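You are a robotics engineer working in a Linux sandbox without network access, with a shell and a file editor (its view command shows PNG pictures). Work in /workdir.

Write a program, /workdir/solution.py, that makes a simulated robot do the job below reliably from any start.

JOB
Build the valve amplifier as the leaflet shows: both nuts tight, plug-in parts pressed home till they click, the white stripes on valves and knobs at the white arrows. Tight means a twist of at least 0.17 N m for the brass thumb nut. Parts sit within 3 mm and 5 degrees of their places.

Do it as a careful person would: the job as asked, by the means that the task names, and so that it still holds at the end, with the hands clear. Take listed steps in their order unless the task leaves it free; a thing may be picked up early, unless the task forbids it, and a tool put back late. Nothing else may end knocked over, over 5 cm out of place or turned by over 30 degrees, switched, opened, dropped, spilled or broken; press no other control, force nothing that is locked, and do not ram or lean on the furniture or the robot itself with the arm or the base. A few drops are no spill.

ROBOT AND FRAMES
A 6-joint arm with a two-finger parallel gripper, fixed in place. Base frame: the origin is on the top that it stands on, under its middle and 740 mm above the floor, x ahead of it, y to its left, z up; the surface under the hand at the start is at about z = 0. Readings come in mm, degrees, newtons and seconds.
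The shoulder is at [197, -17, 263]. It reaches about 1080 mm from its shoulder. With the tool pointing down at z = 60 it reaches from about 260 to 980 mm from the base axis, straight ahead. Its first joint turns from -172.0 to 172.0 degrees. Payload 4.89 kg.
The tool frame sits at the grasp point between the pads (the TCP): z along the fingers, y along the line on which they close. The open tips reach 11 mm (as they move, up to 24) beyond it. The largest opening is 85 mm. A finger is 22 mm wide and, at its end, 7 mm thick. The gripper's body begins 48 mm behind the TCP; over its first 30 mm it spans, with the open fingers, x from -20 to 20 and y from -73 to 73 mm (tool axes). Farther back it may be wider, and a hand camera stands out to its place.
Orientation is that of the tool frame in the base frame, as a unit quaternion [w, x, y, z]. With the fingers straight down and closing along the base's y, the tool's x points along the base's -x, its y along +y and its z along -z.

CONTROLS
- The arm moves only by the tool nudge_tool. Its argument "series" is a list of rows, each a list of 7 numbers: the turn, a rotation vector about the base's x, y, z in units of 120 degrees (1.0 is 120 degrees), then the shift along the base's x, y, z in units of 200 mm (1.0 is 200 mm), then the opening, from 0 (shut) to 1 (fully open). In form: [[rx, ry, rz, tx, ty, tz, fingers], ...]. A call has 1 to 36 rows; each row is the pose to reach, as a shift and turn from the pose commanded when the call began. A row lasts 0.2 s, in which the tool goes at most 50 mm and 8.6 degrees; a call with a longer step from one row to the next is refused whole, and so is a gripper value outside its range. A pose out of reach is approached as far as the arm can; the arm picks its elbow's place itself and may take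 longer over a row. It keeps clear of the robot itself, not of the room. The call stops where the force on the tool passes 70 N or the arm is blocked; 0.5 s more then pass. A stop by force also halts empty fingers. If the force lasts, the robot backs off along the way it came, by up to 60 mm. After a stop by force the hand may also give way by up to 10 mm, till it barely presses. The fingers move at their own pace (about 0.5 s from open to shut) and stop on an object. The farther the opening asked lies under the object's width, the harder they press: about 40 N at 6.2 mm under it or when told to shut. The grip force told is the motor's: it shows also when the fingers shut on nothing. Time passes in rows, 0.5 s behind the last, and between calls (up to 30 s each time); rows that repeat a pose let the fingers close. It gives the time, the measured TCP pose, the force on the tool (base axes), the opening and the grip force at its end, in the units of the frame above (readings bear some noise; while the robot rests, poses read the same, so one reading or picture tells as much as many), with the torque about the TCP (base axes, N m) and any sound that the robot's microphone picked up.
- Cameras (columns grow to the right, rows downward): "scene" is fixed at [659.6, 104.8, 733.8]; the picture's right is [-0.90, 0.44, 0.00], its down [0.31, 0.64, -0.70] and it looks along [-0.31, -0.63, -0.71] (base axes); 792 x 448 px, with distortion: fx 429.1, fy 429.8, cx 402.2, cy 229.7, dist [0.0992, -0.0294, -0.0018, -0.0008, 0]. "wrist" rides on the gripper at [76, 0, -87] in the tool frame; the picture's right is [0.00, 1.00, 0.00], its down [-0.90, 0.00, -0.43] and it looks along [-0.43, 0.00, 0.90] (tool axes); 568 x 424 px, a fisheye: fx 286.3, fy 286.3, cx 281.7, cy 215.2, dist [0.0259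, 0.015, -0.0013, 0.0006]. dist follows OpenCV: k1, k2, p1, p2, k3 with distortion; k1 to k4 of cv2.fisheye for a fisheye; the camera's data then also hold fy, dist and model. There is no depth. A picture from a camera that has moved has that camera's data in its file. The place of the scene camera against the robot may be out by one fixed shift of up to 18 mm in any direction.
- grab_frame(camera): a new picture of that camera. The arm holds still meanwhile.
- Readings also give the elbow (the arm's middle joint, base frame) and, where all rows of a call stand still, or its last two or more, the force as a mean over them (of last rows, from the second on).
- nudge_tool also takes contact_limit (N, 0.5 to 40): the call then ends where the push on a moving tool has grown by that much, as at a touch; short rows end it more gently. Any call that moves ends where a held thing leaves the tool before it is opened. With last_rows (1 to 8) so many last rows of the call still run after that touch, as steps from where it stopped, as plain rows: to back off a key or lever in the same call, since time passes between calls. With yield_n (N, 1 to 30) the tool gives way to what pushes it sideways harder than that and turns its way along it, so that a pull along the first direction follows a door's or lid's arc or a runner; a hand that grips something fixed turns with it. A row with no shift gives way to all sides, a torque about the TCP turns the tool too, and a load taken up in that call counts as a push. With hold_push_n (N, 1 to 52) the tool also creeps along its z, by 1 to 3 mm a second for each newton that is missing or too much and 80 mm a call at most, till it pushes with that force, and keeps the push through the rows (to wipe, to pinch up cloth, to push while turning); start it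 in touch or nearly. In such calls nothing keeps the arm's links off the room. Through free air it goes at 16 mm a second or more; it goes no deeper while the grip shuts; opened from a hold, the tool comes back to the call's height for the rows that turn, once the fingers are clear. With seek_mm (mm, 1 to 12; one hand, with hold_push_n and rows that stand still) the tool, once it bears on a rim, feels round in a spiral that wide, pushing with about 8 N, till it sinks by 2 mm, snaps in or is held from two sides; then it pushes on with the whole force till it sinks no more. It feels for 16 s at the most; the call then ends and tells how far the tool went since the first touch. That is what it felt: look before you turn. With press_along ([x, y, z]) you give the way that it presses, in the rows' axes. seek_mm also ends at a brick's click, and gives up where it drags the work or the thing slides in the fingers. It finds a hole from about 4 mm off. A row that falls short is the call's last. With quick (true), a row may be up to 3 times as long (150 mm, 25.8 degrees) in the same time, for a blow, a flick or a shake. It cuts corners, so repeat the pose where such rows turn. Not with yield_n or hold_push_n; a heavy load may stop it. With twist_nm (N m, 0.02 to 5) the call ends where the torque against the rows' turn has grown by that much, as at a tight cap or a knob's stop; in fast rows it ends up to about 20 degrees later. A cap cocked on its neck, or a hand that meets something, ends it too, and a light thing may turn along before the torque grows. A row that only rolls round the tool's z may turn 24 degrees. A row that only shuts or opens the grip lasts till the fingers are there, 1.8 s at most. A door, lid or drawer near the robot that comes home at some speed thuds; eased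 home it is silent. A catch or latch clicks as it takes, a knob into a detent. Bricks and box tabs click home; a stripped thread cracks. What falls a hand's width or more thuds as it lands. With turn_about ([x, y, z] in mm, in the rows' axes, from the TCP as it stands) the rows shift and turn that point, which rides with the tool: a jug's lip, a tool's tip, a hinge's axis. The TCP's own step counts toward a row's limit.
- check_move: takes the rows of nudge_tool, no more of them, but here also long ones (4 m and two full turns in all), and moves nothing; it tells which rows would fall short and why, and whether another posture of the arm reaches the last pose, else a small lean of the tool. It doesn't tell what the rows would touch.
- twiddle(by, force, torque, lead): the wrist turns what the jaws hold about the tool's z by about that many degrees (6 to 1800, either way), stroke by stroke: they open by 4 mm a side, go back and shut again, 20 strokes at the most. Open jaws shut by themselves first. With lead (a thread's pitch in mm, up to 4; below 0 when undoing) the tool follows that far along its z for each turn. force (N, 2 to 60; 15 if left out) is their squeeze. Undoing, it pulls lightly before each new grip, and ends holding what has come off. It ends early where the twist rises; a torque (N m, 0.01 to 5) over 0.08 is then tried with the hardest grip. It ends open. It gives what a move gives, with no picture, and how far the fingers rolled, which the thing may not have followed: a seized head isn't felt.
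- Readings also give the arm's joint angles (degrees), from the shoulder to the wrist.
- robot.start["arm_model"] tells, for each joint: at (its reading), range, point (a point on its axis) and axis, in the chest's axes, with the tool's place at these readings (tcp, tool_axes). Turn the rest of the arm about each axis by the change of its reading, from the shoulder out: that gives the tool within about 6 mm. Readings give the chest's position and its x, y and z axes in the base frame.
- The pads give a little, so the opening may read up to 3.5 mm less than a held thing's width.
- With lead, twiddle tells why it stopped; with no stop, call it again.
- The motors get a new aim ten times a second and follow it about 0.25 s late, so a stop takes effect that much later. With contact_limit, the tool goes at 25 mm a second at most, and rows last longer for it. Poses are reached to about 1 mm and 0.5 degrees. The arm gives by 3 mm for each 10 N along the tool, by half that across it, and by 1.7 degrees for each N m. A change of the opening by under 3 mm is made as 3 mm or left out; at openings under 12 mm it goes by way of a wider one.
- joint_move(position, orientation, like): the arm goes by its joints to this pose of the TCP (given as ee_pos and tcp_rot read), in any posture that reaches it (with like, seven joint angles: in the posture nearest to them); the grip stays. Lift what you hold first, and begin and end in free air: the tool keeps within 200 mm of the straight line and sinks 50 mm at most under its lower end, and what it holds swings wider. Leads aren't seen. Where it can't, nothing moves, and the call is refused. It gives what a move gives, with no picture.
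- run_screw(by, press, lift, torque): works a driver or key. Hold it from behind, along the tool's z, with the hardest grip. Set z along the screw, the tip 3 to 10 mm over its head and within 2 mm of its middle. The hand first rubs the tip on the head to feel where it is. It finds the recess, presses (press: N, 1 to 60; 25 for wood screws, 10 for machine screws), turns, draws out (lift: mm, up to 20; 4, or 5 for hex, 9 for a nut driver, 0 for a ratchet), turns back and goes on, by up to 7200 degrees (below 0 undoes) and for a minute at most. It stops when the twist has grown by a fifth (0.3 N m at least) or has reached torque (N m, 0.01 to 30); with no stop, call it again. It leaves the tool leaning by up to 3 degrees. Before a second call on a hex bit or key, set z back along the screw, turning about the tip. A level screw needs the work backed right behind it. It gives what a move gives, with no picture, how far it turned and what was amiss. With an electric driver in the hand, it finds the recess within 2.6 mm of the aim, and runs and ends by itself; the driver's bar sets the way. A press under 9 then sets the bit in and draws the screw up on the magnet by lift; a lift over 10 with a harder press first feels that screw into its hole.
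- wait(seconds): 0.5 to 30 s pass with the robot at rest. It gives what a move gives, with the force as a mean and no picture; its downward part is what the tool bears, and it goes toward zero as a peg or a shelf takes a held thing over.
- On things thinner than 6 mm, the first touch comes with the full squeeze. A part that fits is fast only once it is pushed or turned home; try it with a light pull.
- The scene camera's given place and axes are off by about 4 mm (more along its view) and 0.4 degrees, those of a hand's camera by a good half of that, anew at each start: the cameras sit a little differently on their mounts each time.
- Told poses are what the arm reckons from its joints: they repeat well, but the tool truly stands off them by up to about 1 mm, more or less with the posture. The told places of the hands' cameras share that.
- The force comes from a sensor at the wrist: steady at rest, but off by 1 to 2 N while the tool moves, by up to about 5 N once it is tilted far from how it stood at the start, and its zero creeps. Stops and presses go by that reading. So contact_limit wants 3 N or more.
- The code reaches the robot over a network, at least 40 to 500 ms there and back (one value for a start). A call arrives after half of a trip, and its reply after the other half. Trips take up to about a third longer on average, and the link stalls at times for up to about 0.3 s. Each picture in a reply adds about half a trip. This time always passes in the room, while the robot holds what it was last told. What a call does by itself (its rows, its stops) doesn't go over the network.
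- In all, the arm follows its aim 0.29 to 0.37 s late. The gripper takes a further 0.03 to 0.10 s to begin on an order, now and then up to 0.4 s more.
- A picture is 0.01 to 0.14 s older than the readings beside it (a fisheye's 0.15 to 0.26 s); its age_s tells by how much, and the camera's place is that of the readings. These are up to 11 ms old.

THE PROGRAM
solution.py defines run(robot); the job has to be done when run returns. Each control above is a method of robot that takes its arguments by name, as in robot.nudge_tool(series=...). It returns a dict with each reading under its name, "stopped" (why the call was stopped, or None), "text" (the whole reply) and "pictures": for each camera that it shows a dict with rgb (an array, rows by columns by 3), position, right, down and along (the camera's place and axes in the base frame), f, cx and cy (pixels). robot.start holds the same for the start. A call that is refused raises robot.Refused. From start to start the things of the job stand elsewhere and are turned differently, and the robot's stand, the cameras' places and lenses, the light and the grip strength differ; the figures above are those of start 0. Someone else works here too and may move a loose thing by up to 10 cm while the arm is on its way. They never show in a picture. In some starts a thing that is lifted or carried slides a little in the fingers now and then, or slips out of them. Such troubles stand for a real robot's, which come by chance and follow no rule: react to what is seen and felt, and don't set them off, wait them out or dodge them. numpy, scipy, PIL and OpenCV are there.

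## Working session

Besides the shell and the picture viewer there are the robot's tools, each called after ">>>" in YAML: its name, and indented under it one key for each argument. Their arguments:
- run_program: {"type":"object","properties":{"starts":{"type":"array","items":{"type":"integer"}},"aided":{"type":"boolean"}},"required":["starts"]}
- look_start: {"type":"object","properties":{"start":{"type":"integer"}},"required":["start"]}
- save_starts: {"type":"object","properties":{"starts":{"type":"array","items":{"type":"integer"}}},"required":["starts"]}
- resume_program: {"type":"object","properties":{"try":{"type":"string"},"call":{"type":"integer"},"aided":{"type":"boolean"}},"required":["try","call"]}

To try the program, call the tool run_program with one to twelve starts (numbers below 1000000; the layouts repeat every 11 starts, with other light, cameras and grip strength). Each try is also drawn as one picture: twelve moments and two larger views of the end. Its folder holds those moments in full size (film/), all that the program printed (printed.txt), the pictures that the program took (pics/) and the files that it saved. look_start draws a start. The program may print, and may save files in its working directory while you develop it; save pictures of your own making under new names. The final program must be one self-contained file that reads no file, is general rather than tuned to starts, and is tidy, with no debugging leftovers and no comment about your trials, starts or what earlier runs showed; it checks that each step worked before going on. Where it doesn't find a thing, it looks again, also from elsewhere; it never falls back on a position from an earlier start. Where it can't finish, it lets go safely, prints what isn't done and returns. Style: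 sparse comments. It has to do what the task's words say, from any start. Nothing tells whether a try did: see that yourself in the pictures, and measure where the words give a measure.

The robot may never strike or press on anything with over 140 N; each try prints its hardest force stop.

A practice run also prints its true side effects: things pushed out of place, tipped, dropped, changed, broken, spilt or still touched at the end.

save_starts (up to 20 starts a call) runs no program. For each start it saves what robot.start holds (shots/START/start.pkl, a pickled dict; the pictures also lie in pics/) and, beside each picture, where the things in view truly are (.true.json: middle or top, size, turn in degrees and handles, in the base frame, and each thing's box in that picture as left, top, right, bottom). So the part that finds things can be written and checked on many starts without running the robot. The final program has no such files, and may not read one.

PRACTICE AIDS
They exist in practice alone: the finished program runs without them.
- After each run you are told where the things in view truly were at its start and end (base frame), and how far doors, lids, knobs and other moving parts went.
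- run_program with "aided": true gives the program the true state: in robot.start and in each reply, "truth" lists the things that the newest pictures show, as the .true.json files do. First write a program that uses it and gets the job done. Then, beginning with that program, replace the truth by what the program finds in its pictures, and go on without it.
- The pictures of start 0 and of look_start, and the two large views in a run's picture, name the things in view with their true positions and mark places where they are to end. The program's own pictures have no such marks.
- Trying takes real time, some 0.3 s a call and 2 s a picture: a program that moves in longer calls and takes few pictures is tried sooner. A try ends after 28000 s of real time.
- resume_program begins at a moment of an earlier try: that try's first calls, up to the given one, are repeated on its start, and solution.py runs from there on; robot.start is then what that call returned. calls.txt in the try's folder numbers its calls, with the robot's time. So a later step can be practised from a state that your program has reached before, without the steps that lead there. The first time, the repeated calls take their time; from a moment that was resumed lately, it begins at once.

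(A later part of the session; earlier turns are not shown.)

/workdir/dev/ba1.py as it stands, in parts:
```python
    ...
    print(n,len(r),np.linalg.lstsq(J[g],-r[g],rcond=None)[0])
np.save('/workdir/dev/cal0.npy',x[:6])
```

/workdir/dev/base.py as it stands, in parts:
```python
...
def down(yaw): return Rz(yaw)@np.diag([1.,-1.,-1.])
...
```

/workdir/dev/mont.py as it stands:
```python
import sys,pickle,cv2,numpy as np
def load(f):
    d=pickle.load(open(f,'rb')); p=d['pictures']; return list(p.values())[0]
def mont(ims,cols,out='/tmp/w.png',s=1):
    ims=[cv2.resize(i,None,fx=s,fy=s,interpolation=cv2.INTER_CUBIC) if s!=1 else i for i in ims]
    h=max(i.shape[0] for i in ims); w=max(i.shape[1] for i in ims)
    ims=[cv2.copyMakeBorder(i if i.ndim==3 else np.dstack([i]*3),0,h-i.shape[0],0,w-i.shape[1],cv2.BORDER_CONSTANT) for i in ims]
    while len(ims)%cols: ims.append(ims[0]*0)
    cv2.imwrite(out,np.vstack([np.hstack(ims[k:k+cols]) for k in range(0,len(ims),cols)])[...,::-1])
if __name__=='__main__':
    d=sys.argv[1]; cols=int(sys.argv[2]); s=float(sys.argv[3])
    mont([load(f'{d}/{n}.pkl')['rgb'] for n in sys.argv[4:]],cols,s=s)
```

View /tmp/a.png

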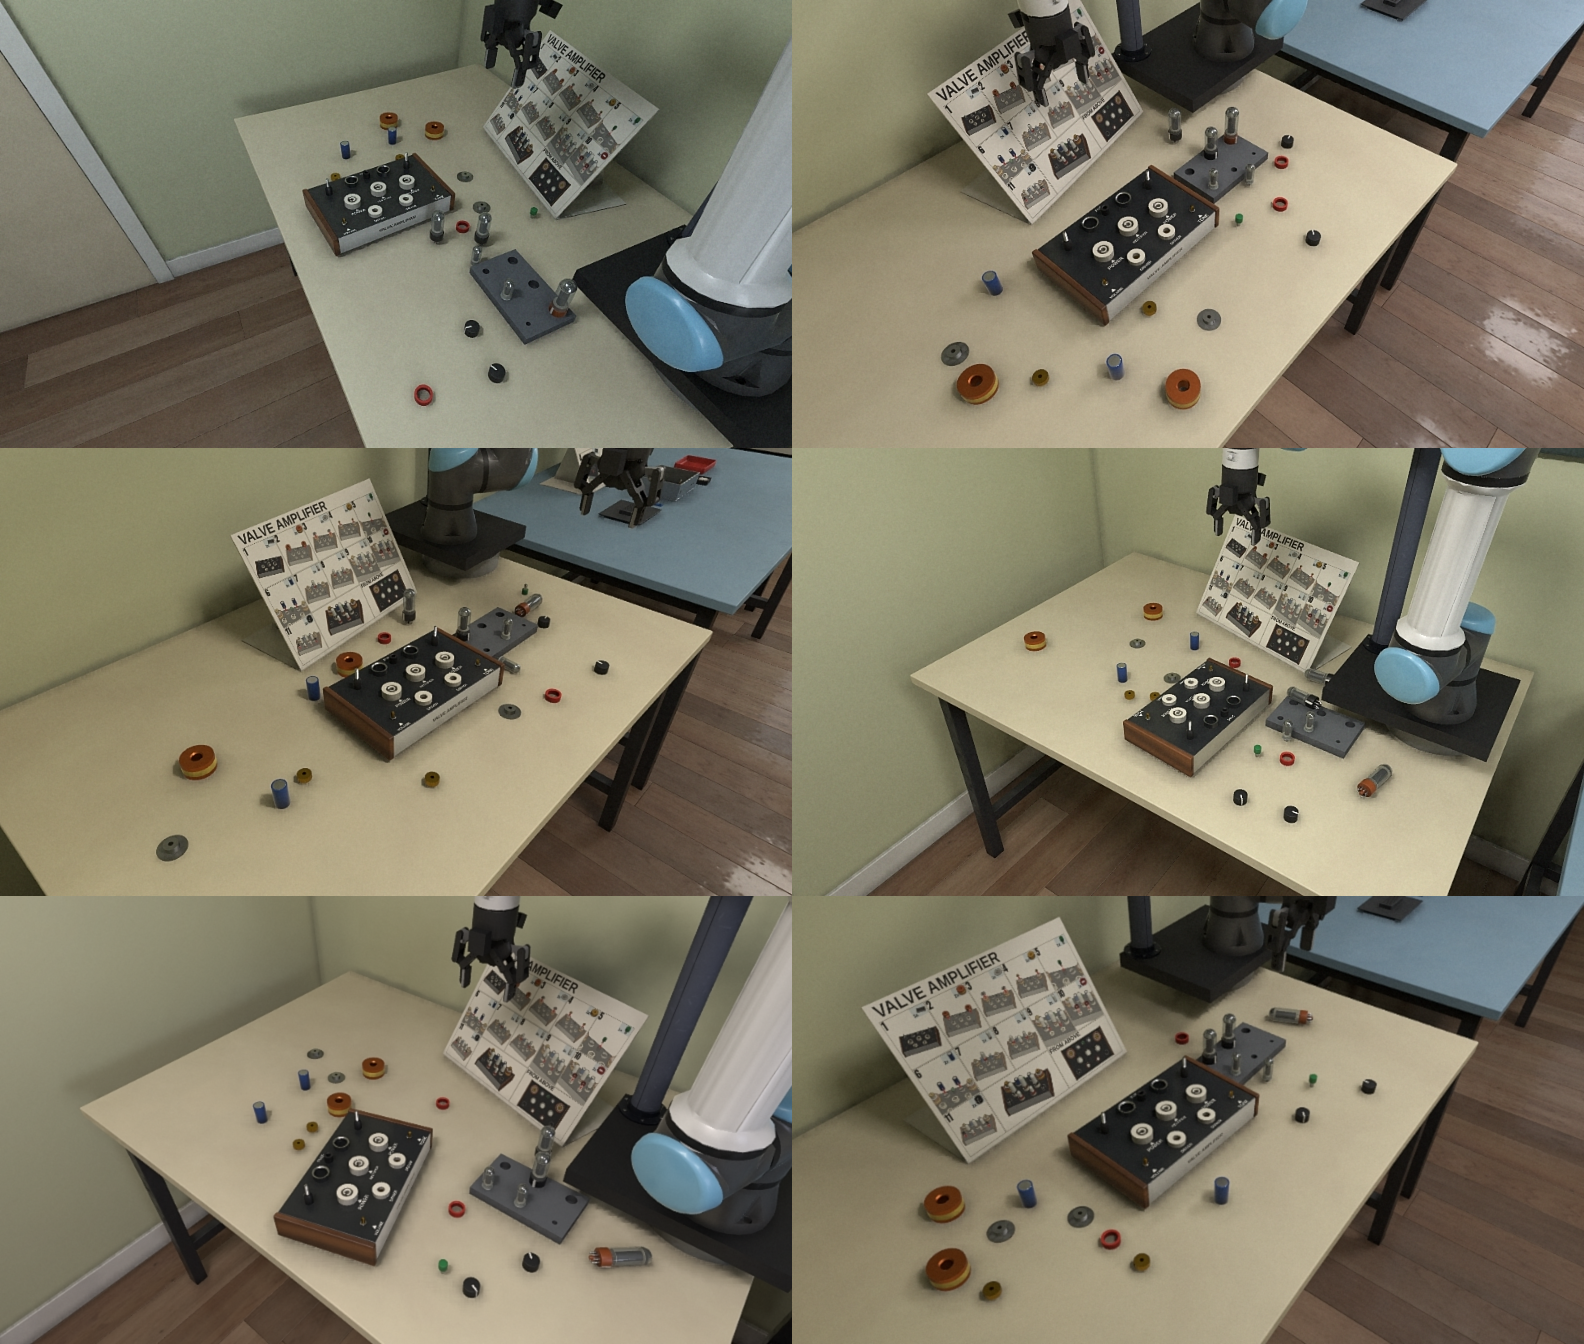

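View /tmp/b.png

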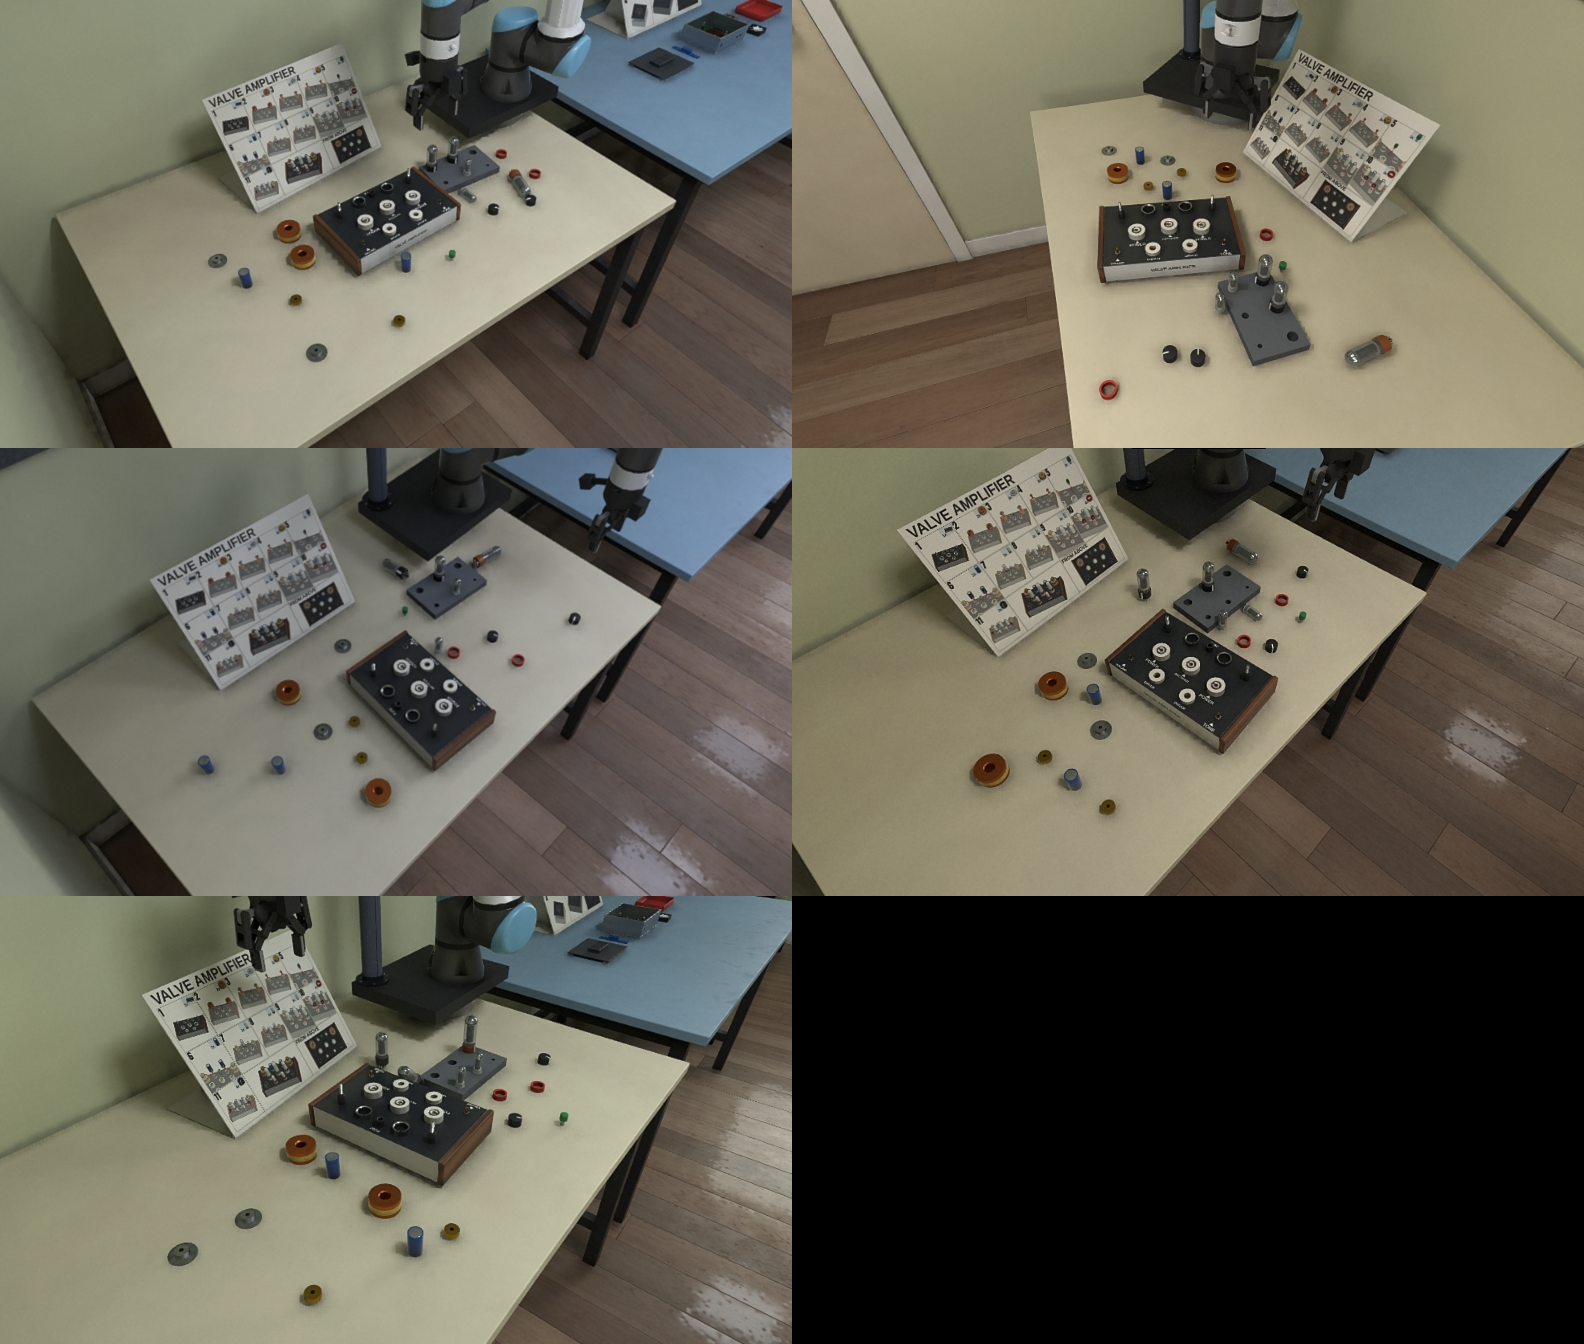

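View /tmp/c.png

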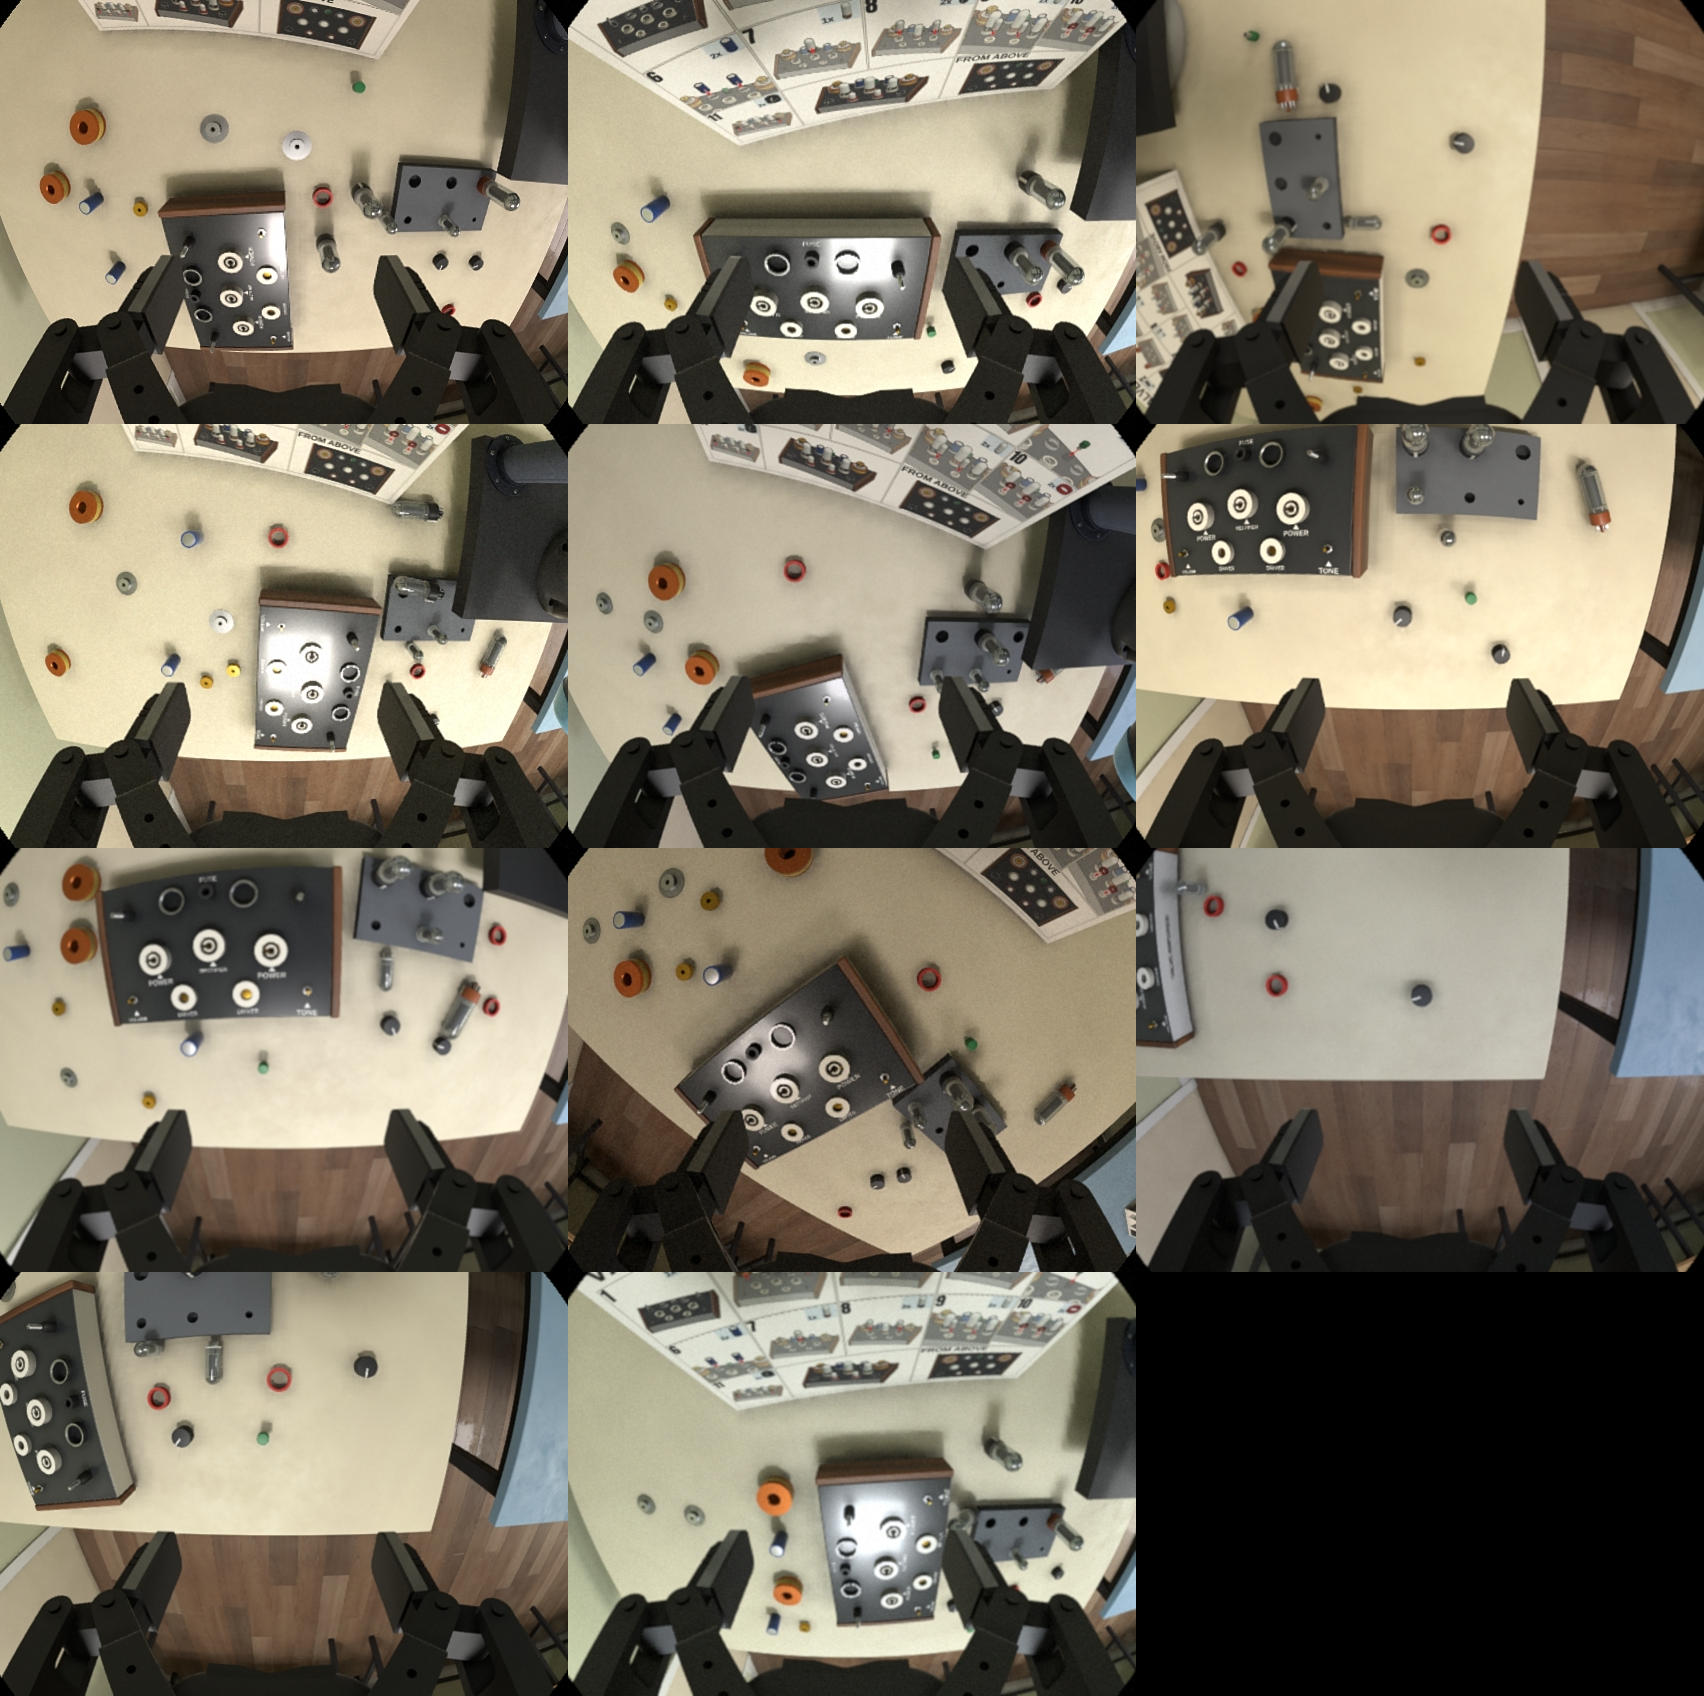

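```bash
mkdir -p /workdir/src; cd /workdir/src; cat > a_geo.py <<'E'
"""Builds the valve amplifier in the order of its leaflet."""
import cv2
import numpy as np
from scipy import ndimage
from scipy.optimize import least_squares
from scipy.spatial.transform import Rotation

X, Y, Z = np.eye(3)


# ---------------------------------------------------------------- geometry

def norm(v):
    return np.linalg.norm(v, axis=-1)


def unit(v):
    v = np.asarray(v, float)
    return v / (norm(v)[..., None] + 1e-12)


def dot(a, b):
    return (a * b).sum(-1)


def wrap(degrees):
    return (degrees + 180) % 360 - 180


def heading(degrees):
    a = np.radians(degrees)
    return np.stack([np.cos(a), np.sin(a), 0 * a], -1)


def bearing(v):
    return np.degrees(np.arctan2(v[..., 1], v[..., 0]))


def between(a, b):
    return np.degrees(np.arccos(np.clip(dot(a, b), -1, 1)))


def turn(axis, degrees):
    vector = np.radians(degrees)[..., None] * axis
    return Rotation.from_rotvec(vector.reshape(-1, 3)).as_matrix().reshape(vector.shape[:-1] + (3, 3))


def swing(a, b):
    """The smallest rotation that takes direction a to b."""
    axis = np.cross(a, b)
    return turn(unit(axis) if norm(axis) > 1e-9 else X, between(a, b))


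def rotvec(R):
    return Rotation.from_matrix(R).as_rotvec(degrees=True)


def apply(R, v):
    return (R @ np.asarray(v, float)[..., None])[..., 0]


def downward(yaw, pitch=0.0):
    """Tool axes with the camera on the side `yaw`; pitch tips the fingers toward that side."""
    return turn(Z, yaw) @ np.diag([1.0, -1.0, -1.0]) @ turn(Y, pitch)


def grid(*axes):
    return [a.ravel() for a in np.meshgrid(*[np.asarray(a, float) for a in axes], indexing='ij')]


class Frame:
    """One or many rigid poses."""

    def __init__(self, p, R=np.eye(3)):
        self.p, self.R = np.asarray(p, float), np.asarray(R, float)

    def __matmul__(self, other):
        return Frame(self.p + apply(self.R, other.p), self.R @ other.R)

    def __getitem__(self, i):
        return Frame(self.p[i], self.R[i])

    def inverse(self):
        back = np.swapaxes(self.R, -1, -2)
        return Frame(-apply(back, self.p), back)

    def shifted(self, by):
        p = self.p + by
        return Frame(p, np.broadcast_to(self.R, p.shape[:-1] + (3, 3)))

    def world(self, points):
        return np.asarray(points, float) @ np.swapaxes(self.R, -1, -2) + (self.p if self.p.ndim == 1 else self.p[..., None, :])

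    def local(self, points):
        return (points - self.p) @ self.R

    @property
    def axis(self):
        return self.R[..., 2]


class Box:
    def __init__(self, frame, low, high):
        self.frame, self.middle, self.half = frame, np.add(low, high) / 2, np.subtract(high, low) / 2

    def distance(self, points):
        d = np.abs(self.frame.local(points) - self.middle) - self.half
        return norm(np.maximum(d, 0)) + np.minimum(d.max(-1), 0)

    def hit_by(self, origin, rays):
        start, way = self.frame.local(origin) - self.middle, rays @ self.frame.R + 1e-9
        a, b = (-self.half - start) / way, (self.half - start) / way
        enter, leave = np.minimum(a, b).max(-1), np.maximum(a, b).min(-1)
        return np.where((enter < leave) & (enter > 0), enter, np.inf)


class Drum:
    def __init__(self, frame, radius, low, high):
        self.frame, self.radius, self.middle, self.half = frame, radius, (low + high) / 2, (high - low) / 2

    def distance(self, points):
        q = self.frame.local(points)
        a, b = np.hypot(q[..., 0], q[..., 1]) - self.radius, np.abs(q[..., 2] - self.middle) - self.half
        return np.hypot(np.maximum(a, 0), np.maximum(b, 0)) + np.minimum(np.maximum(a, b), 0)


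E
cat > b_kin.py <<'E'
# ---------------------------------------------------------------- the arm's shape

SHOULDER = np.array([60.0, 0.0, 262.9])
UPPER_ARM, FOREARM, WRIST, HAND = 425.0, 392.0, 100.0, 242.0
JOINT_RANGE = np.array([[-168, 168], [-93, 110], [9, 162], [-64, 271], [12, 168], [-172, 172]], float)
PEDESTAL = Box(Frame([0, 0, 0]), (-130, -215, 0), (148, 132, 105))
POST = Drum(Frame([-95, -168, 0]), 38, 0, 1200)
COLUMN = Drum(Frame([60, 0, 0]), 80, 0, 350)
CAMERA = Frame([75.7, 0, -88.3], np.array([[0, 1, 0], [-0.902, 0, -0.4317], [-0.4317, 0, 0.902]]).T)


def joints(tool):
    """Joint angles for tool poses, elbow up and wrist down."""
    t, x = tool.R[..., 2], tool.R[..., 0]
    centre = tool.p - HAND * t - SHOULDER
    q1 = np.arctan2(centre[..., 1], centre[..., 0]) - np.arcsin(np.clip(134 / norm(centre[..., :2]), -1, 1))
    out = heading(np.degrees(q1))
    lean = np.arctan2(-dot(t, out), -t[..., 2])
    link = np.cos(lean)[..., None] * out - np.sin(lean)[..., None] * Z
    a, b = dot(centre - WRIST * link, out), (centre - WRIST * link)[..., 2]
    q3 = np.arccos(np.clip((a * a + b * b - UPPER_ARM ** 2 - FOREARM ** 2) / (2 * UPPER_ARM * FOREARM), -1, 1))
    q2 = np.arctan2(a, b) - np.arctan2(FOREARM * np.sin(q3), UPPER_ARM + FOREARM * np.cos(q3))
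    q5 = np.arccos(np.clip(dot(t, np.cross(Z, out)), -1, 1))
    q6 = np.arctan2(dot(x, np.cross(link, t)), -dot(x, link))
    return np.degrees(np.stack([q1, q2, q3, q2 + q3 - lean, q5, q6], -1))


def skeleton(q):
    """Tool poses for joint angles, with the elbow, the three wrist points and the sideways direction."""
    _, q2, q3, q4, q5, q6 = np.moveaxis(np.radians(q)[..., None], -2, 0)
    out = heading(q[..., 0])
    side, lean = np.cross(Z, out), q2 + q3 - q4
    elbow = SHOULDER + UPPER_ARM * (np.sin(q2) * out + np.cos(q2) * Z)
    first = elbow + FOREARM * (np.sin(q2 + q3) * out + np.cos(q2 + q3) * Z) + 7 * side
    link = np.cos(lean) * out - np.sin(lean) * Z
    second = first + 127 * side
    third = second + WRIST * link
    t = np.sin(q5) * (-np.cos(lean) * Z - np.sin(lean) * out) + np.cos(q5) * side
    x = -np.cos(q6) * link + np.sin(q6) * np.cross(link, t)
    return Frame(third + HAND * t, np.stack([x, np.cross(t, x), t], -1)), elbow, first, second, third, side


def tip_reach(opening):
    return np.interp(opening, [0, 12, 25, 40, 55, 70, 85], [23.8, 24.3, 23.9, 22.6, 19.8, 16.2, 10.8])


def hand_balls(opening):
    """The hand as balls (x, y, z, radius) in the tool frame."""
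    tip, y = tip_reach(opening), opening / 2
    half = [(x, y + 3.5, tip - z, 3.5) for x in (-7.5, 0, 7.5) for z in (3.5, 10, 17, 24, 31)]
    half += [(x, y + 0.5, tip - 0.5, 0.5) for x in (-10.5, 10.5)] + [(x, y + 6.5, tip - 0.5, 0.5) for x in (-10.5, 10.5)]
    half += [(x, y + out, tip - z, 8) for x in (-7, 7) for out, z in ((9, 41), (17, 46), (25, 52))]
    half += [(x, (y + 25) * (1 - k) + 42 * k, (tip - 52) * (1 - k) - 88 * k, 10) for x in (-5, 5) for k in (0.3, 0.6, 1)]
    half += [(x, (y + 7) * (1 - k) + 14 * k, (tip - 45) * (1 - k) - 70 * k, 8) for x in (-11, 11) for k in (0, 0.5)]
    half += [(x, out, -62, 14) for x in (-7, 7) for out in (6, 24)] + [(82, 10, -101, 19), (55, 8, -112, 16)]
    body = [(0, 0, -z, 41) for z in (110, 135, 165, 200)]
    return np.array(half + [(x, -y, z, r) for x, y, z, r in half] + body)


def arm_balls(q):
    tool, elbow, first, second, third, side = skeleton(q)
    centres = [elbow + (first - elbow) * k for k in (0.3, 0.5, 0.7, 0.85)] + [first, (first + second) / 2, second, (second + third) / 2, third]
    return np.stack(centres, -2), np.array([48, 48, 48, 48, 62, 62, 62, 48, 48.0])


def clearance(tool, opening, obstacles, load=None):
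    """Room around the robot at each pose: for the hand and its load, and for the rest; negative out of reach."""
    q = joints(tool)
    balls = hand_balls(opening) if load is None else np.vstack([hand_balls(opening), load])
    hand, (arm, thickness) = tool.world(balls[:, :3]), arm_balls(q)
    near = (np.min([o.distance(hand) for o in obstacles], 0) - balls[:, 3]).min(-1) if obstacles else np.full(len(q), 99.0)
    far = (np.min([o.distance(arm) for o in [PEDESTAL, POST, *obstacles]], 0) - thickness).min(-1) - 8
    far = np.minimum(far, (np.min([o.distance(hand) for o in (PEDESTAL, POST, COLUMN)], 0) - balls[:, 3]).min(-1))
    far = np.minimum(far, (COLUMN.distance(arm[:, 4:]) - thickness[4:]).min(-1))
    _, elbow, _, _, _, side = skeleton(q)
    rest = np.concatenate([hand[:, balls[:, 3] > 15], arm[:, 6:]], 1) - (SHOULDER + 138 * side)[:, None]
    way = unit(elbow - SHOULDER)[:, None]
    off = norm(rest - np.clip(dot(rest, way), 0, UPPER_ARM)[..., None] * way)
    far = np.minimum(far, (off - np.r_[balls[balls[:, 3] > 15, 3], thickness[6:]]).min(-1) - 76)
    inside = ((q > JOINT_RANGE[:, 0]) & (q < JOINT_RANGE[:, 1])).all(-1) & (norm(skeleton(q)[0].p - tool.p) < 1)
    return np.where(inside, np.minimum(near, far), -99.0), (hand[..., 2] - balls[:, 3]).min(-1)


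E
cat > /tmp/t.py <<'E'
import pickle,glob,json
exec(open('/workdir/src/a_geo.py').read()+open('/workdir/src/b_kin.py').read())
np.set_printoptions(suppress=True,linewidth=200,precision=2)
for k in (0,2,8):
    s=pickle.load(open(f'/workdir/shots/{k}/start.pkl','rb')); q=s['tcp_rot']
    T=Frame(s['ee_pos'],Rotation.from_quat([*q[1:],q[0]]).as_matrix()); j=joints(T); print(j,s['joint angles'],skeleton(j)[0].p-T.p, clearance(T[None],85,[]))
T=Frame([500,-300,100],downward(30.,20.)@turn(X,15.)); j=joints(T); F=skeleton(j)[0]; print(F.p,np.abs(F.R-T.R).max())
for k in range(11):
    t=json.load(open(f'/workdir/shots/{k}/pics/000_scene.true.json'))
    if k==0: print(t if isinstance(t,dict) else t[:3])
E
python3 /tmp/t.py; cd /workdir; ls runs/009_start11 runs/009_start11/pics | head -60
```

```text
[-96.9    7.71  98.23 105.94  90.   -96.67] [-96.9, 7.7, 0.0, 98.3, 106.0, 90.0, -96.8] [0. 0. 0.] (array([42.66]), array([323.6]))
[ 57.24   1.57 106.82 108.39  90.    57.24] [57.3, 1.6, 0.0, 106.8, 108.3, 90.0, 57.3] [-0. -0. -0.] (array([99.]), array([311.3]))
[-23.88  -2.13 114.51 112.39  90.   -23.88] [-23.9, -1.9, 0.0, 114.3, 112.4, 90.0, -23.8] [ 0. -0. -0.] (array([99.]), array([285.5]))
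[ 500. -300.  100.] 2.220446049250313e-16
{'time_s': 0.0, 'things': [{'name': 'amplifier chassis', 'centre': [371.0, -625.0, 52.0], 'size': [314.0, 190.0, 103.0], 'yaw': -177.0, 'tilt': 0, 'foot_top_z': [0.0, 103.0], 'box': [302, 151, 455, 256]}, {'name': 'ring transformer', 'centre': [190.0, -965.0, 14.0], 'size': [54.0, 54.0, 28.0], 'yaw': -25.0, 'tilt': 0, 'foot_top_z': [0.0, 28.0], 'box': [380, 113, 398, 131]}, {'name': 'clamp plate', 'centre': [140.0, -522.0, 6.0], 'size': [41.0, 41.0, 11.0], 'yaw': -172.0, 'tilt': 0, 'foot_top_z': [0.0, 11.0], 'box': [473, 202, 491, 214]}, {'name': 'ring transformer', 'centre': [89.0, -858.0, 14.0], 'size': [54.0, 54.0, 28.0], 'yaw': -10.0, 'tilt': 0, 'foot_top_z': [0.0, 28.0], 'box': [425, 121, 444, 140]}, {'name': 'clamp plate', 'centre': [112.0, -644.0, 6.0], 'size': [41.0, 41.0, 11.0], 'yaw': -136.0, 'tilt': 0, 'foot_top_z': [0.0, 11.0], 'box': [457, 171, 473, 182]}, {'name': 'red damper ring', 'centre': [493.0, -166.0, 6.0], 'size': [31.0, 29.0, 12.0], 'yaw': -84.0, 'tilt': 0, 'foot_top_z': [0.0, 12.0], 'box': [414, 384, 433, 406]}, {'name': 'red damper ring', 'centre': [221.0, -481.0, 6.0], 'size': [31.0, 29.0, 12.0], 'yaw': 99.0, 'tilt': 0, 'foot_top_z': [0.0, 12.0], 'box': [456, 220, 470, 233]}, {'name': 'brass thumb nut', 'centre': [429.0, -784.0, 7.0], 'size': [23.0, 23.0, 14.0], 'yaw': -50.0, 'tilt': 0, 'foot_top_z': [0.0, 14.0], 'box': [331, 173, 340, 181]}, {'name': 'brass thumb nut', 'centre': [238.0, -785.0, 7.0], 'size': [23.0, 23.0, 14.0], 'yaw': -158.0, 'tilt': 0, 'foot_top_z': [0.0, 14.0], 'box': [395, 154, 405, 160]}, {'name': 'power valve', 'centre': [297.0, -472.0, 46.0], 'size': [32.0, 32.0, 92.0], 'yaw': 20.0, 'tilt': 0, 'foot_top_z': [0.0, 92.0], 'box': [429, 210, 445, 243]}, {'name': 'driver valve', 'centre':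 [255.0, -374.0, 29.0], 'size': [21.0, 21.0, 57.0], 'yaw': 103.0, 'tilt': 0, 'foot_top_z': [0.0, 57.0], 'box': [470, 245, 482, 266]}, {'name': 'blue capacitor', 'centre': [367.0, -868.0, 23.0], 'size': [25.0, 25.0, 45.0], 'yaw': -78.0, 'tilt': 0, 'foot_top_z': [0.0, 45.0], 'box': [340, 141, 351, 160]}, {'name': 'black knob', 'centre': [351.0, -237.0, 9.0], 'size': [28.0, 28.0, 18.0], 'yaw': 80.0, 'tilt': 0, 'foot_top_z': [0.0, 18.0], 'box': [464, 320, 480, 338]}, {'name': 'power valve', 'centre': [209.0, -422.0, 46.0], 'size': [32.0, 32.0, 92.0], 'yaw': -73.0, 'tilt': 0, 'foot_top_z': [0.0, 92.0], 'box': [474, 212, 492, 245]}, {'name': 'driver valve', 'centre': [255.0, -265.0, 42.0], 'size': [21.0, 21.0, 57.0], 'yaw': 90.0, 'tilt': 0, 'foot_top_z': [13.0, 70.0], 'box': [500, 278, 515, 301]}, {'name': 'blue capacitor', 'centre': [219.0, -876.0, 23.0], 'size': [25.0, 25.0, 45.0], 'yaw': -107.0, 'tilt': 0, 'foot_top_z': [0.0, 45.0], 'box': [388, 126, 397, 145]}]}
runs/009_start11:
calls.txt
dr_a.pkl
dr_b.pkl
dr_c.pkl
dr_d.pkl
dr_e.pkl
film
film.png
kn_a.pkl
kn_b.pkl
kn_c.pkl
kn_d.pkl
kn_e.pkl
pics
printed.txt
pw_a.pkl
pw_b.pkl
pw_c.pkl
pw_d.pkl
pw_e.pkl
ri_a.pkl
ri_b.pkl
ri_c.pkl
ri_d.pkl
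ri_e.pkl
solution.py

runs/009_start11/pics:
000_scene.json
000_scene.png
000_wrist.json
000_wrist.png
003_wrist.json
003_wrist.png
007_wrist.json
007_wrist.png
012_wrist.json
012_wrist.png
020_wrist.json
020_wrist.png
024_wrist.json
024_wrist.png
029_wrist.json
029_wrist.png
033_wrist.json
033_wrist.png
041_wrist.json
041_wrist.png
045_wrist.json
045_wrist.png
048_wrist.json
048_wrist.png
053_wrist.json
053_wrist.png
057_wrist.json
057_wrist.png
065_wrist.json
065_wrist.png
069_wrist.json
```

```bash
cd /workdir/src; cat > c_arm.py <<'E'
# ---------------------------------------------------------------- moving

class Setback(Exception):
    """A step didn't work; it may be tried again."""


class Arm:
    def __init__(self, robot):
        self.robot, self.asked, self.load = robot, 85.0, None
        self.note(robot.start)

    def note(self, reading):
        w, x, y, z = reading['tcp_rot']
        self.pose = Frame(reading['ee_pos'], Rotation.from_quat([x, y, z, w]).as_matrix())
        self.opening, self.force = reading['opening'], np.array(reading['contact_force'], float)
        self.squeeze, self.stopped = reading['gripper_force'], reading['stopped']
        self.heard, self.reading = str(reading.get('heard') or ''), reading

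    def send(self, turns, shifts, **options):
        rows = np.column_stack([np.divide(turns, 120), np.divide(shifts, 200), np.full(len(turns), self.asked / 85)])
        self.note(self.robot.nudge_tool(series=rows.tolist(), **options))

    def line(self, goal, step=45, rest=1, **options):
        way, twist = goal.p - self.pose.p, rotvec(goal.R @ self.pose.R.T)
        n = int(np.clip(np.ceil(max(norm(way) / step, norm(twist) / 8)), 1, 36 - rest))
        share = np.minimum(np.arange(1, n + 1 + rest) / n, 1)[:, None]
        self.send(twist * share, way * share, **options)

    def settle(self, goal):
        for _ in range(2):
            if norm(goal.p - self.pose.p) > 0.4 or norm(rotvec(goal.R @ self.pose.R.T)) > 0.4:
                self.line(goal)

    def grip(self, opening, rows=3):
        self.asked = float(np.clip(opening, 0, 85))
        self.line(self.pose, rest=rows - 1)

    def route(self, goal, obstacles):
        """Poses, one a row, from here to the goal by way of raised poses where the direct way is too tight."""
        ends = [joints(self.pose), joints(goal)]
        opening = self.asked if self.load is None else self.opening

        def room(poses):
            return np.minimum(*clearance(poses, opening, obstacles, self.load))

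        def raised(q, pose, height):
            out = heading(q[0])
            lifted = Frame([*pose.p[:2], max(height, pose.p[2])], pose.R)
            reach = np.clip(dot(pose.p - SHOULDER, out), 430, 760)
            level = Frame((SHOULDER + reach * out + 134 * np.cross(Z, out)) * [1, 1, 0] + height * Z, downward(q[0] + 180 - q[5]))
            return [joints(f) for f in (lifted, level) if room(f[None])[0] > 0]

        vias = [[[]] + [[q] for height in (170, 240, 340, 430) for q in raised(end, pose, height)]
                for end, pose in zip(ends, (self.pose, goal))]
        ways = [np.array([ends[0], *a, *b, ends[1]]) for a in vias[0] for b in vias[1]]
        ways.sort(key=lambda way: norm(np.diff(skeleton(way)[0].p, axis=0)).sum() + 20 * len(way))
        at_ends = room(skeleton(np.array(ends))[0])
        best = (-np.inf, None)
        for way in ways:
            poses = skeleton(np.concatenate([self.spread(a, b) for a, b in zip(way, way[1:])]))[0]
            wanted = np.min([at_ends[0] - 3 + 0.15 * norm(poses.p - self.pose.p), at_ends[1] - 3 + 0.15 * norm(poses.p - goal.p)], 0)
            spare = (room(poses) - np.minimum(wanted, 22)).min()
            best = max(best, (spare, poses), key=lambda entry: entry[0])
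            if spare >= 0:
                break
        if best[0] < -12:
            raise Setback('no free way for the arm')
        return best[1]

    @staticmethod
    def spread(a, b):
        poses = skeleton(np.linspace(a, b, 41))[0]
        cost = np.maximum(norm(np.diff(poses.p, axis=0)) / 42, norm(rotvec(poses.R[1:] @ np.swapaxes(poses.R[:-1], 1, 2))) / 7.8)
        run = np.r_[0, np.cumsum(cost + 1e-6)]
        share = np.interp(np.linspace(0, run[-1], int(np.ceil(run[-1])) + 1)[1:], run, np.linspace(0, 1, 41))
        return a + (b - a) * share[:, None]

    def travel(self, goal, obstacles):
        poses, done = self.route(goal, obstacles), 0
        while done < len(poses.p):
            left = len(poses.p) - done
            rows = list(range(done, done + (left if left <= 21 else 18)))
            done = rows[-1] + 1
            part = poses[rows + rows[-1:]]
            self.send(rotvec(part.R @ self.pose.R.T), part.p - self.pose.p)
            if self.stopped or norm(self.pose.p - part.p[-1]) > 6:
                raise Setback(f'the arm fell short ({self.stopped})')

    def look(self):
        return View(self.robot.grab_frame(camera='wrist')['pictures']['wrist'], self.pose, self.opening)


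E
cat > d_view.py <<'E'
# ---------------------------------------------------------------- pictures

class View:
    """A picture with its camera. `mount` is the correction that all pictures of the hand's camera share."""
    mount = np.zeros(6)

    def __init__(self, picture, tool=None, opening=85.0):
        self.rgb, self.tool, self.opening = np.asarray(picture['rgb'])[..., :3], tool, opening
        u, _, v = np.linalg.svd(np.array([picture['right'], picture['down'], picture['along']], float).T)
        self.told = Frame(picture['position'], u @ v)
        self.K = np.array([[picture['f'], 0, picture['cx']], [0, picture['fy'], picture['cy']], [0, 0, 1.0]])
        self.dist, self.fisheye = np.array(picture['dist'], float), picture['model'] == 'fisheye'
        self.image = self.rgb.astype(np.float32)

    @property
    def eye(self):
        if not self.fisheye:
            return self.told
        return self.told @ Frame(View.mount[:3], Rotation.from_rotvec(View.mount[3:], degrees=True).as_matrix())

    def project(self, points):
        c, k = self.eye.local(points), self.dist
        if self.fisheye:
            r = np.hypot(c[..., 0], c[..., 1]) + 1e-9
            t = np.arctan2(r, c[..., 2])
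            s = t * t
            xy = c[..., :2] * (t * (1 + s * (k[0] + s * (k[1] + s * (k[2] + s * k[3])))) / r)[..., None]
        else:
            a, b = np.clip(np.moveaxis(c[..., :2] / np.maximum(c[..., 2:], 1), -1, 0), -1.3, 1.3)
            s = a * a + b * b
            gain = 1 + s * (k[0] + s * (k[1] + s * k[4]))
            xy = np.stack([a * gain + 2 * k[2] * a * b + k[3] * (s + 2 * a * a),
                           b * gain + 2 * k[3] * a * b + k[2] * (s + 2 * b * b)], -1)
        return xy * self.K[[0, 1], [0, 1]] + self.K[:2, 2]

    def rays(self, pixels):
        undo = cv2.fisheye.undistortPoints if self.fisheye else cv2.undistortPoints
        flat = undo(np.asarray(pixels, float).reshape(-1, 1, 2), self.K, self.dist).reshape(-1, 2)
        return unit(np.c_[flat, np.ones(len(flat))] @ self.eye.R.T).reshape(np.shape(pixels)[:-1] + (3,))


def sample(image, pixels):
    """Bilinear values of an image at pixels; zero outside it."""
    flat = np.asarray(pixels, np.float32).reshape(-1, 2)
    padded = np.zeros((-(-len(flat) // 512) * 512, 2), np.float32)
    padded[:len(flat)] = flat
    values = cv2.remap(image, padded.reshape(-1, 512, 2), None, cv2.INTER_LINEAR)
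    return values.reshape(len(padded), -1)[:len(flat)].reshape(np.shape(pixels)[:-1] + image.shape[2:])


def aimed(target, yaw, pitch, distance, above=12.0):
    """The tool pose whose camera sees the target at that distance, so many degrees above the picture's middle."""
    R = downward(yaw, pitch)
    sight = turn(X, above) @ Z
    return Frame(target - apply(R, CAMERA.p + distance * (CAMERA.R @ sight)), R)


E
cat > e_chassis.py <<'E'
# ---------------------------------------------------------------- the chassis

SOCKETS = np.array([(0, 0, 73), (72, -10, 73), (-72, -10, 73), (40, -62, 67), (-40, -62, 67)], float)


def spot_chassis(views):
    """The rough pose of the chassis, by the pattern of its five white sockets; and how well it matched."""
    cell, reach = 2.5, 1000
    ticks = np.arange(-reach, reach, cell)
    plane = np.stack([*np.meshgrid(ticks, ticks), np.full((len(ticks),) * 2, 69.0)], -1)
    r = np.hypot(*np.mgrid[-14:15, -14:15]) * cell
    ring, around = [(k / k.sum()).astype(np.float32) for k in ((r > 9) & (r < 17), (r > 24) & (r < 33))]
    best = (0.0, None)
    for view in views:
        top = sample(view.image.min(-1) + 25, view.project(plane))
        seen = cv2.erode(np.uint8(top > 24), np.ones((25, 25), np.uint8))
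        top = np.log(top + 1)
        white = np.clip(cv2.filter2D(top, -1, ring) - cv2.filter2D(top, -1, around), 0, 0.7) * seen
        rows, cols = np.nonzero(white > 0.25)
        if not len(rows):
            continue
        white = cv2.dilate(white, np.ones((3, 3), np.uint8))
        for yaw in np.arange(0, 360, 2.0):
            offsets = (SOCKETS @ turn(Z, yaw).T)[:, :2] / cell
            for lead in offsets[[0, 3]]:
                origins = np.c_[cols, rows] - lead
                scores = sample(white, origins[:, None] + offsets).mean(-1) / 0.7
                i = scores.argmax()
                if scores[i] > best[0]:
                    best = (scores[i], Frame([*(origins[i] * cell - reach), 0], turn(Z, yaw)))
    return best[1], best[0]


E
cat > /workdir/dev/lib.py <<'E'
import pickle,glob,json,sys,time,os
for f in sorted(glob.glob('/workdir/src/[a-y]_*.py')): exec(compile(open(f).read(),f,'exec'))
np.set_printoptions(suppress=True,linewidth=200,precision=2)
sys.path.insert(0,'/workdir/dev')
from mont import mont
def shot(k): return pickle.load(open(f'/workdir/shots/{k}/start.pkl','rb'))
def truth(k):
    T=[]
    for f in glob.glob(f'/workdir/shots/*/pics/*.true.json'):
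        if int(f.split('/')[3])%11==k%11:
            for t in json.load(open(f))['things']:
                if not any(u['name']==t['name'] and norm(np.subtract(u['centre'],t['centre']))<8 for u in T): T.append(t)
    return T
E
cat > /tmp/t.py <<'E'
exec(open('/workdir/dev/lib.py').read())
for k in list(range(23))+[33,1000,500001]:
    s=shot(k); t=[x for x in truth(k) if 'chassis' in x['name']][0]; o=np.array(t['centre'])+turn(Z,t['yaw'])@[-0.5,2.65,0]
    out=[]
    for c in ('scene','wrist'):
        t0=time.time(); F,sc=spot_chassis([View(s['pictures'][c])])
        out.append(f"{c} {sc:.2f} {(F.p-o)[:2].round(0)} {wrap(bearing(F.R[:,0])-t['yaw']):.0f} {time.time()-t0:.1f}s" if F else 'none')
    print(k,o[:2].round(0),t['yaw'],*out,len(truth(k)))
E
python3 /tmp/t.py
```

```text
0 [ 371. -628.] -177.0 scene 1.00 [-6. -9.] 1 0.3s wrist 0.91 [ 6. -2.] 3 0.4s 16
1 [ 282. -550.] 90.0 scene 1.00 [-15.   3.] 6 0.4s wrist 0.92 [-2. -2.] -2 0.4s 16
2 [548. 314.] 176.0 scene 1.00 [-8. -7.] -4 0.5s wrist 1.00 [ 2. -2.] -2 0.4s 16
3 [ 302. -437.] -4.0 scene 1.00 [1. 2.] -4 0.4s wrist 0.55 [ 41. 250.] 48 0.4s 16
4 [ 350. -534.] -162.0 scene 1.00 [-15. -16.] -4 0.3s wrist 0.96 [-5. -3.] 0 0.4s 16
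5 [ 297. -553.] 86.0 scene 1.00 [-7.  6.] -4 0.4s wrist 1.00 [0. 3.] -4 0.3s 16
6 [ 241. -559.] 91.0 scene 1.00 [-19.   4.] 5 0.5s wrist 1.00 [ 1. -4.] 5 0.3s 16
7 [625. 140.] 124.0 scene 1.00 [-16. -13.] -4 0.3s wrist 0.85 [ 2. -3.] 0 0.3s 16
8 [ 411. -525.] 176.0 scene 1.00 [-21.  10.] -4 0.4s wrist 0.41 [119. 622.] -56 0.2s 16
9 [ 424. -498.] 5.0 scene 1.00 [-12.  -2.] 1 0.3s wrist 0.80 [ -2. -12.] 1 0.2s 16
10 [ 286. -523.] -176.0 scene 1.00 [-6. 11.] -0 0.6s wrist 0.70 [6. 0.] 2 0.4s 16
11 [ 371. -628.] -177.0 scene 1.00 [-9. 11.] 1 0.3s wrist 0.94 [-1. -4.] -3 0.4s 16
12 [ 282. -550.] 90.0 scene 1.00 [-5. 10.] -6 0.4s wrist 0.62 [ 1. -4.] -116 0.4s 16
13 [548. 314.] 176.0 scene 1.00 [4. 1.] -4 0.2s wrist 0.89 [-1.  6.] -2 0.3s 16
14 [ 302. -437.] -4.0 scene 1.00 [ -0. -18.] -4 0.4s wrist 0.82 [1. 2.] 4 0.3s 16
15 [ 350. -534.] -162.0 scene 1.00 [-18. -18.] -4 0.3s wrist 0.86 [ 4. -2.] 0 0.3s 16
16 [ 297. -553.] 86.0 scene 1.00 [-2. -4.] -2 0.4s wrist 0.95 [ 3. -2.] 0 0.4s 16
17 [ 241. -559.] 91.0 scene 1.00 [-11.   6.] 5 0.3s wrist 1.00 [ 1. -4.] 5 0.3s 16
18 [625. 140.] 124.0 scene 1.00 [-11.  -6.] -4 0.4s wrist 1.00 [-1.  4.] -4 0.2s 16
19 [ 411. -525.] 176.0 scene 1.00 [ -6. -15.] -4 0.4s wrist 1.00 [ 9. -5.] 0 0.4s 16
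20 [ 424. -498.] 5.0 scene 1.00 [-4. 16.] 1 0.3s wrist 1.00 [-4. -2.] 1 0.2s 16
21 [ 286. -523.] -176.0 scene 1.00 [-19.  11.] -0 0.4s wrist 1.00 [-1. -6.] -0 0.3s 16
22 [ 371. -628.] -177.0 scene 1.00 [-11. -16.] 1 0.3s wrist 0.64 [32. 68.] -123 0.2s 16
33 [ 371. -628.] -177.0 scene 1.00 [4. 1.] 1 0.3s wrist 0.68 [37. 66.] 179 0.2s 16
1000 [ 286. -523.] -176.0 scene 1.00 [-16.  19.] -0 0.3s wrist 0.51 [297. 608.] 110 0.2s 16
500001 [625. 140.] 124.0 scene 1.00 [-21.  -1.] -4 0.3s wrist 0.85 [ 2. -3.] 2 0.2s 16
```

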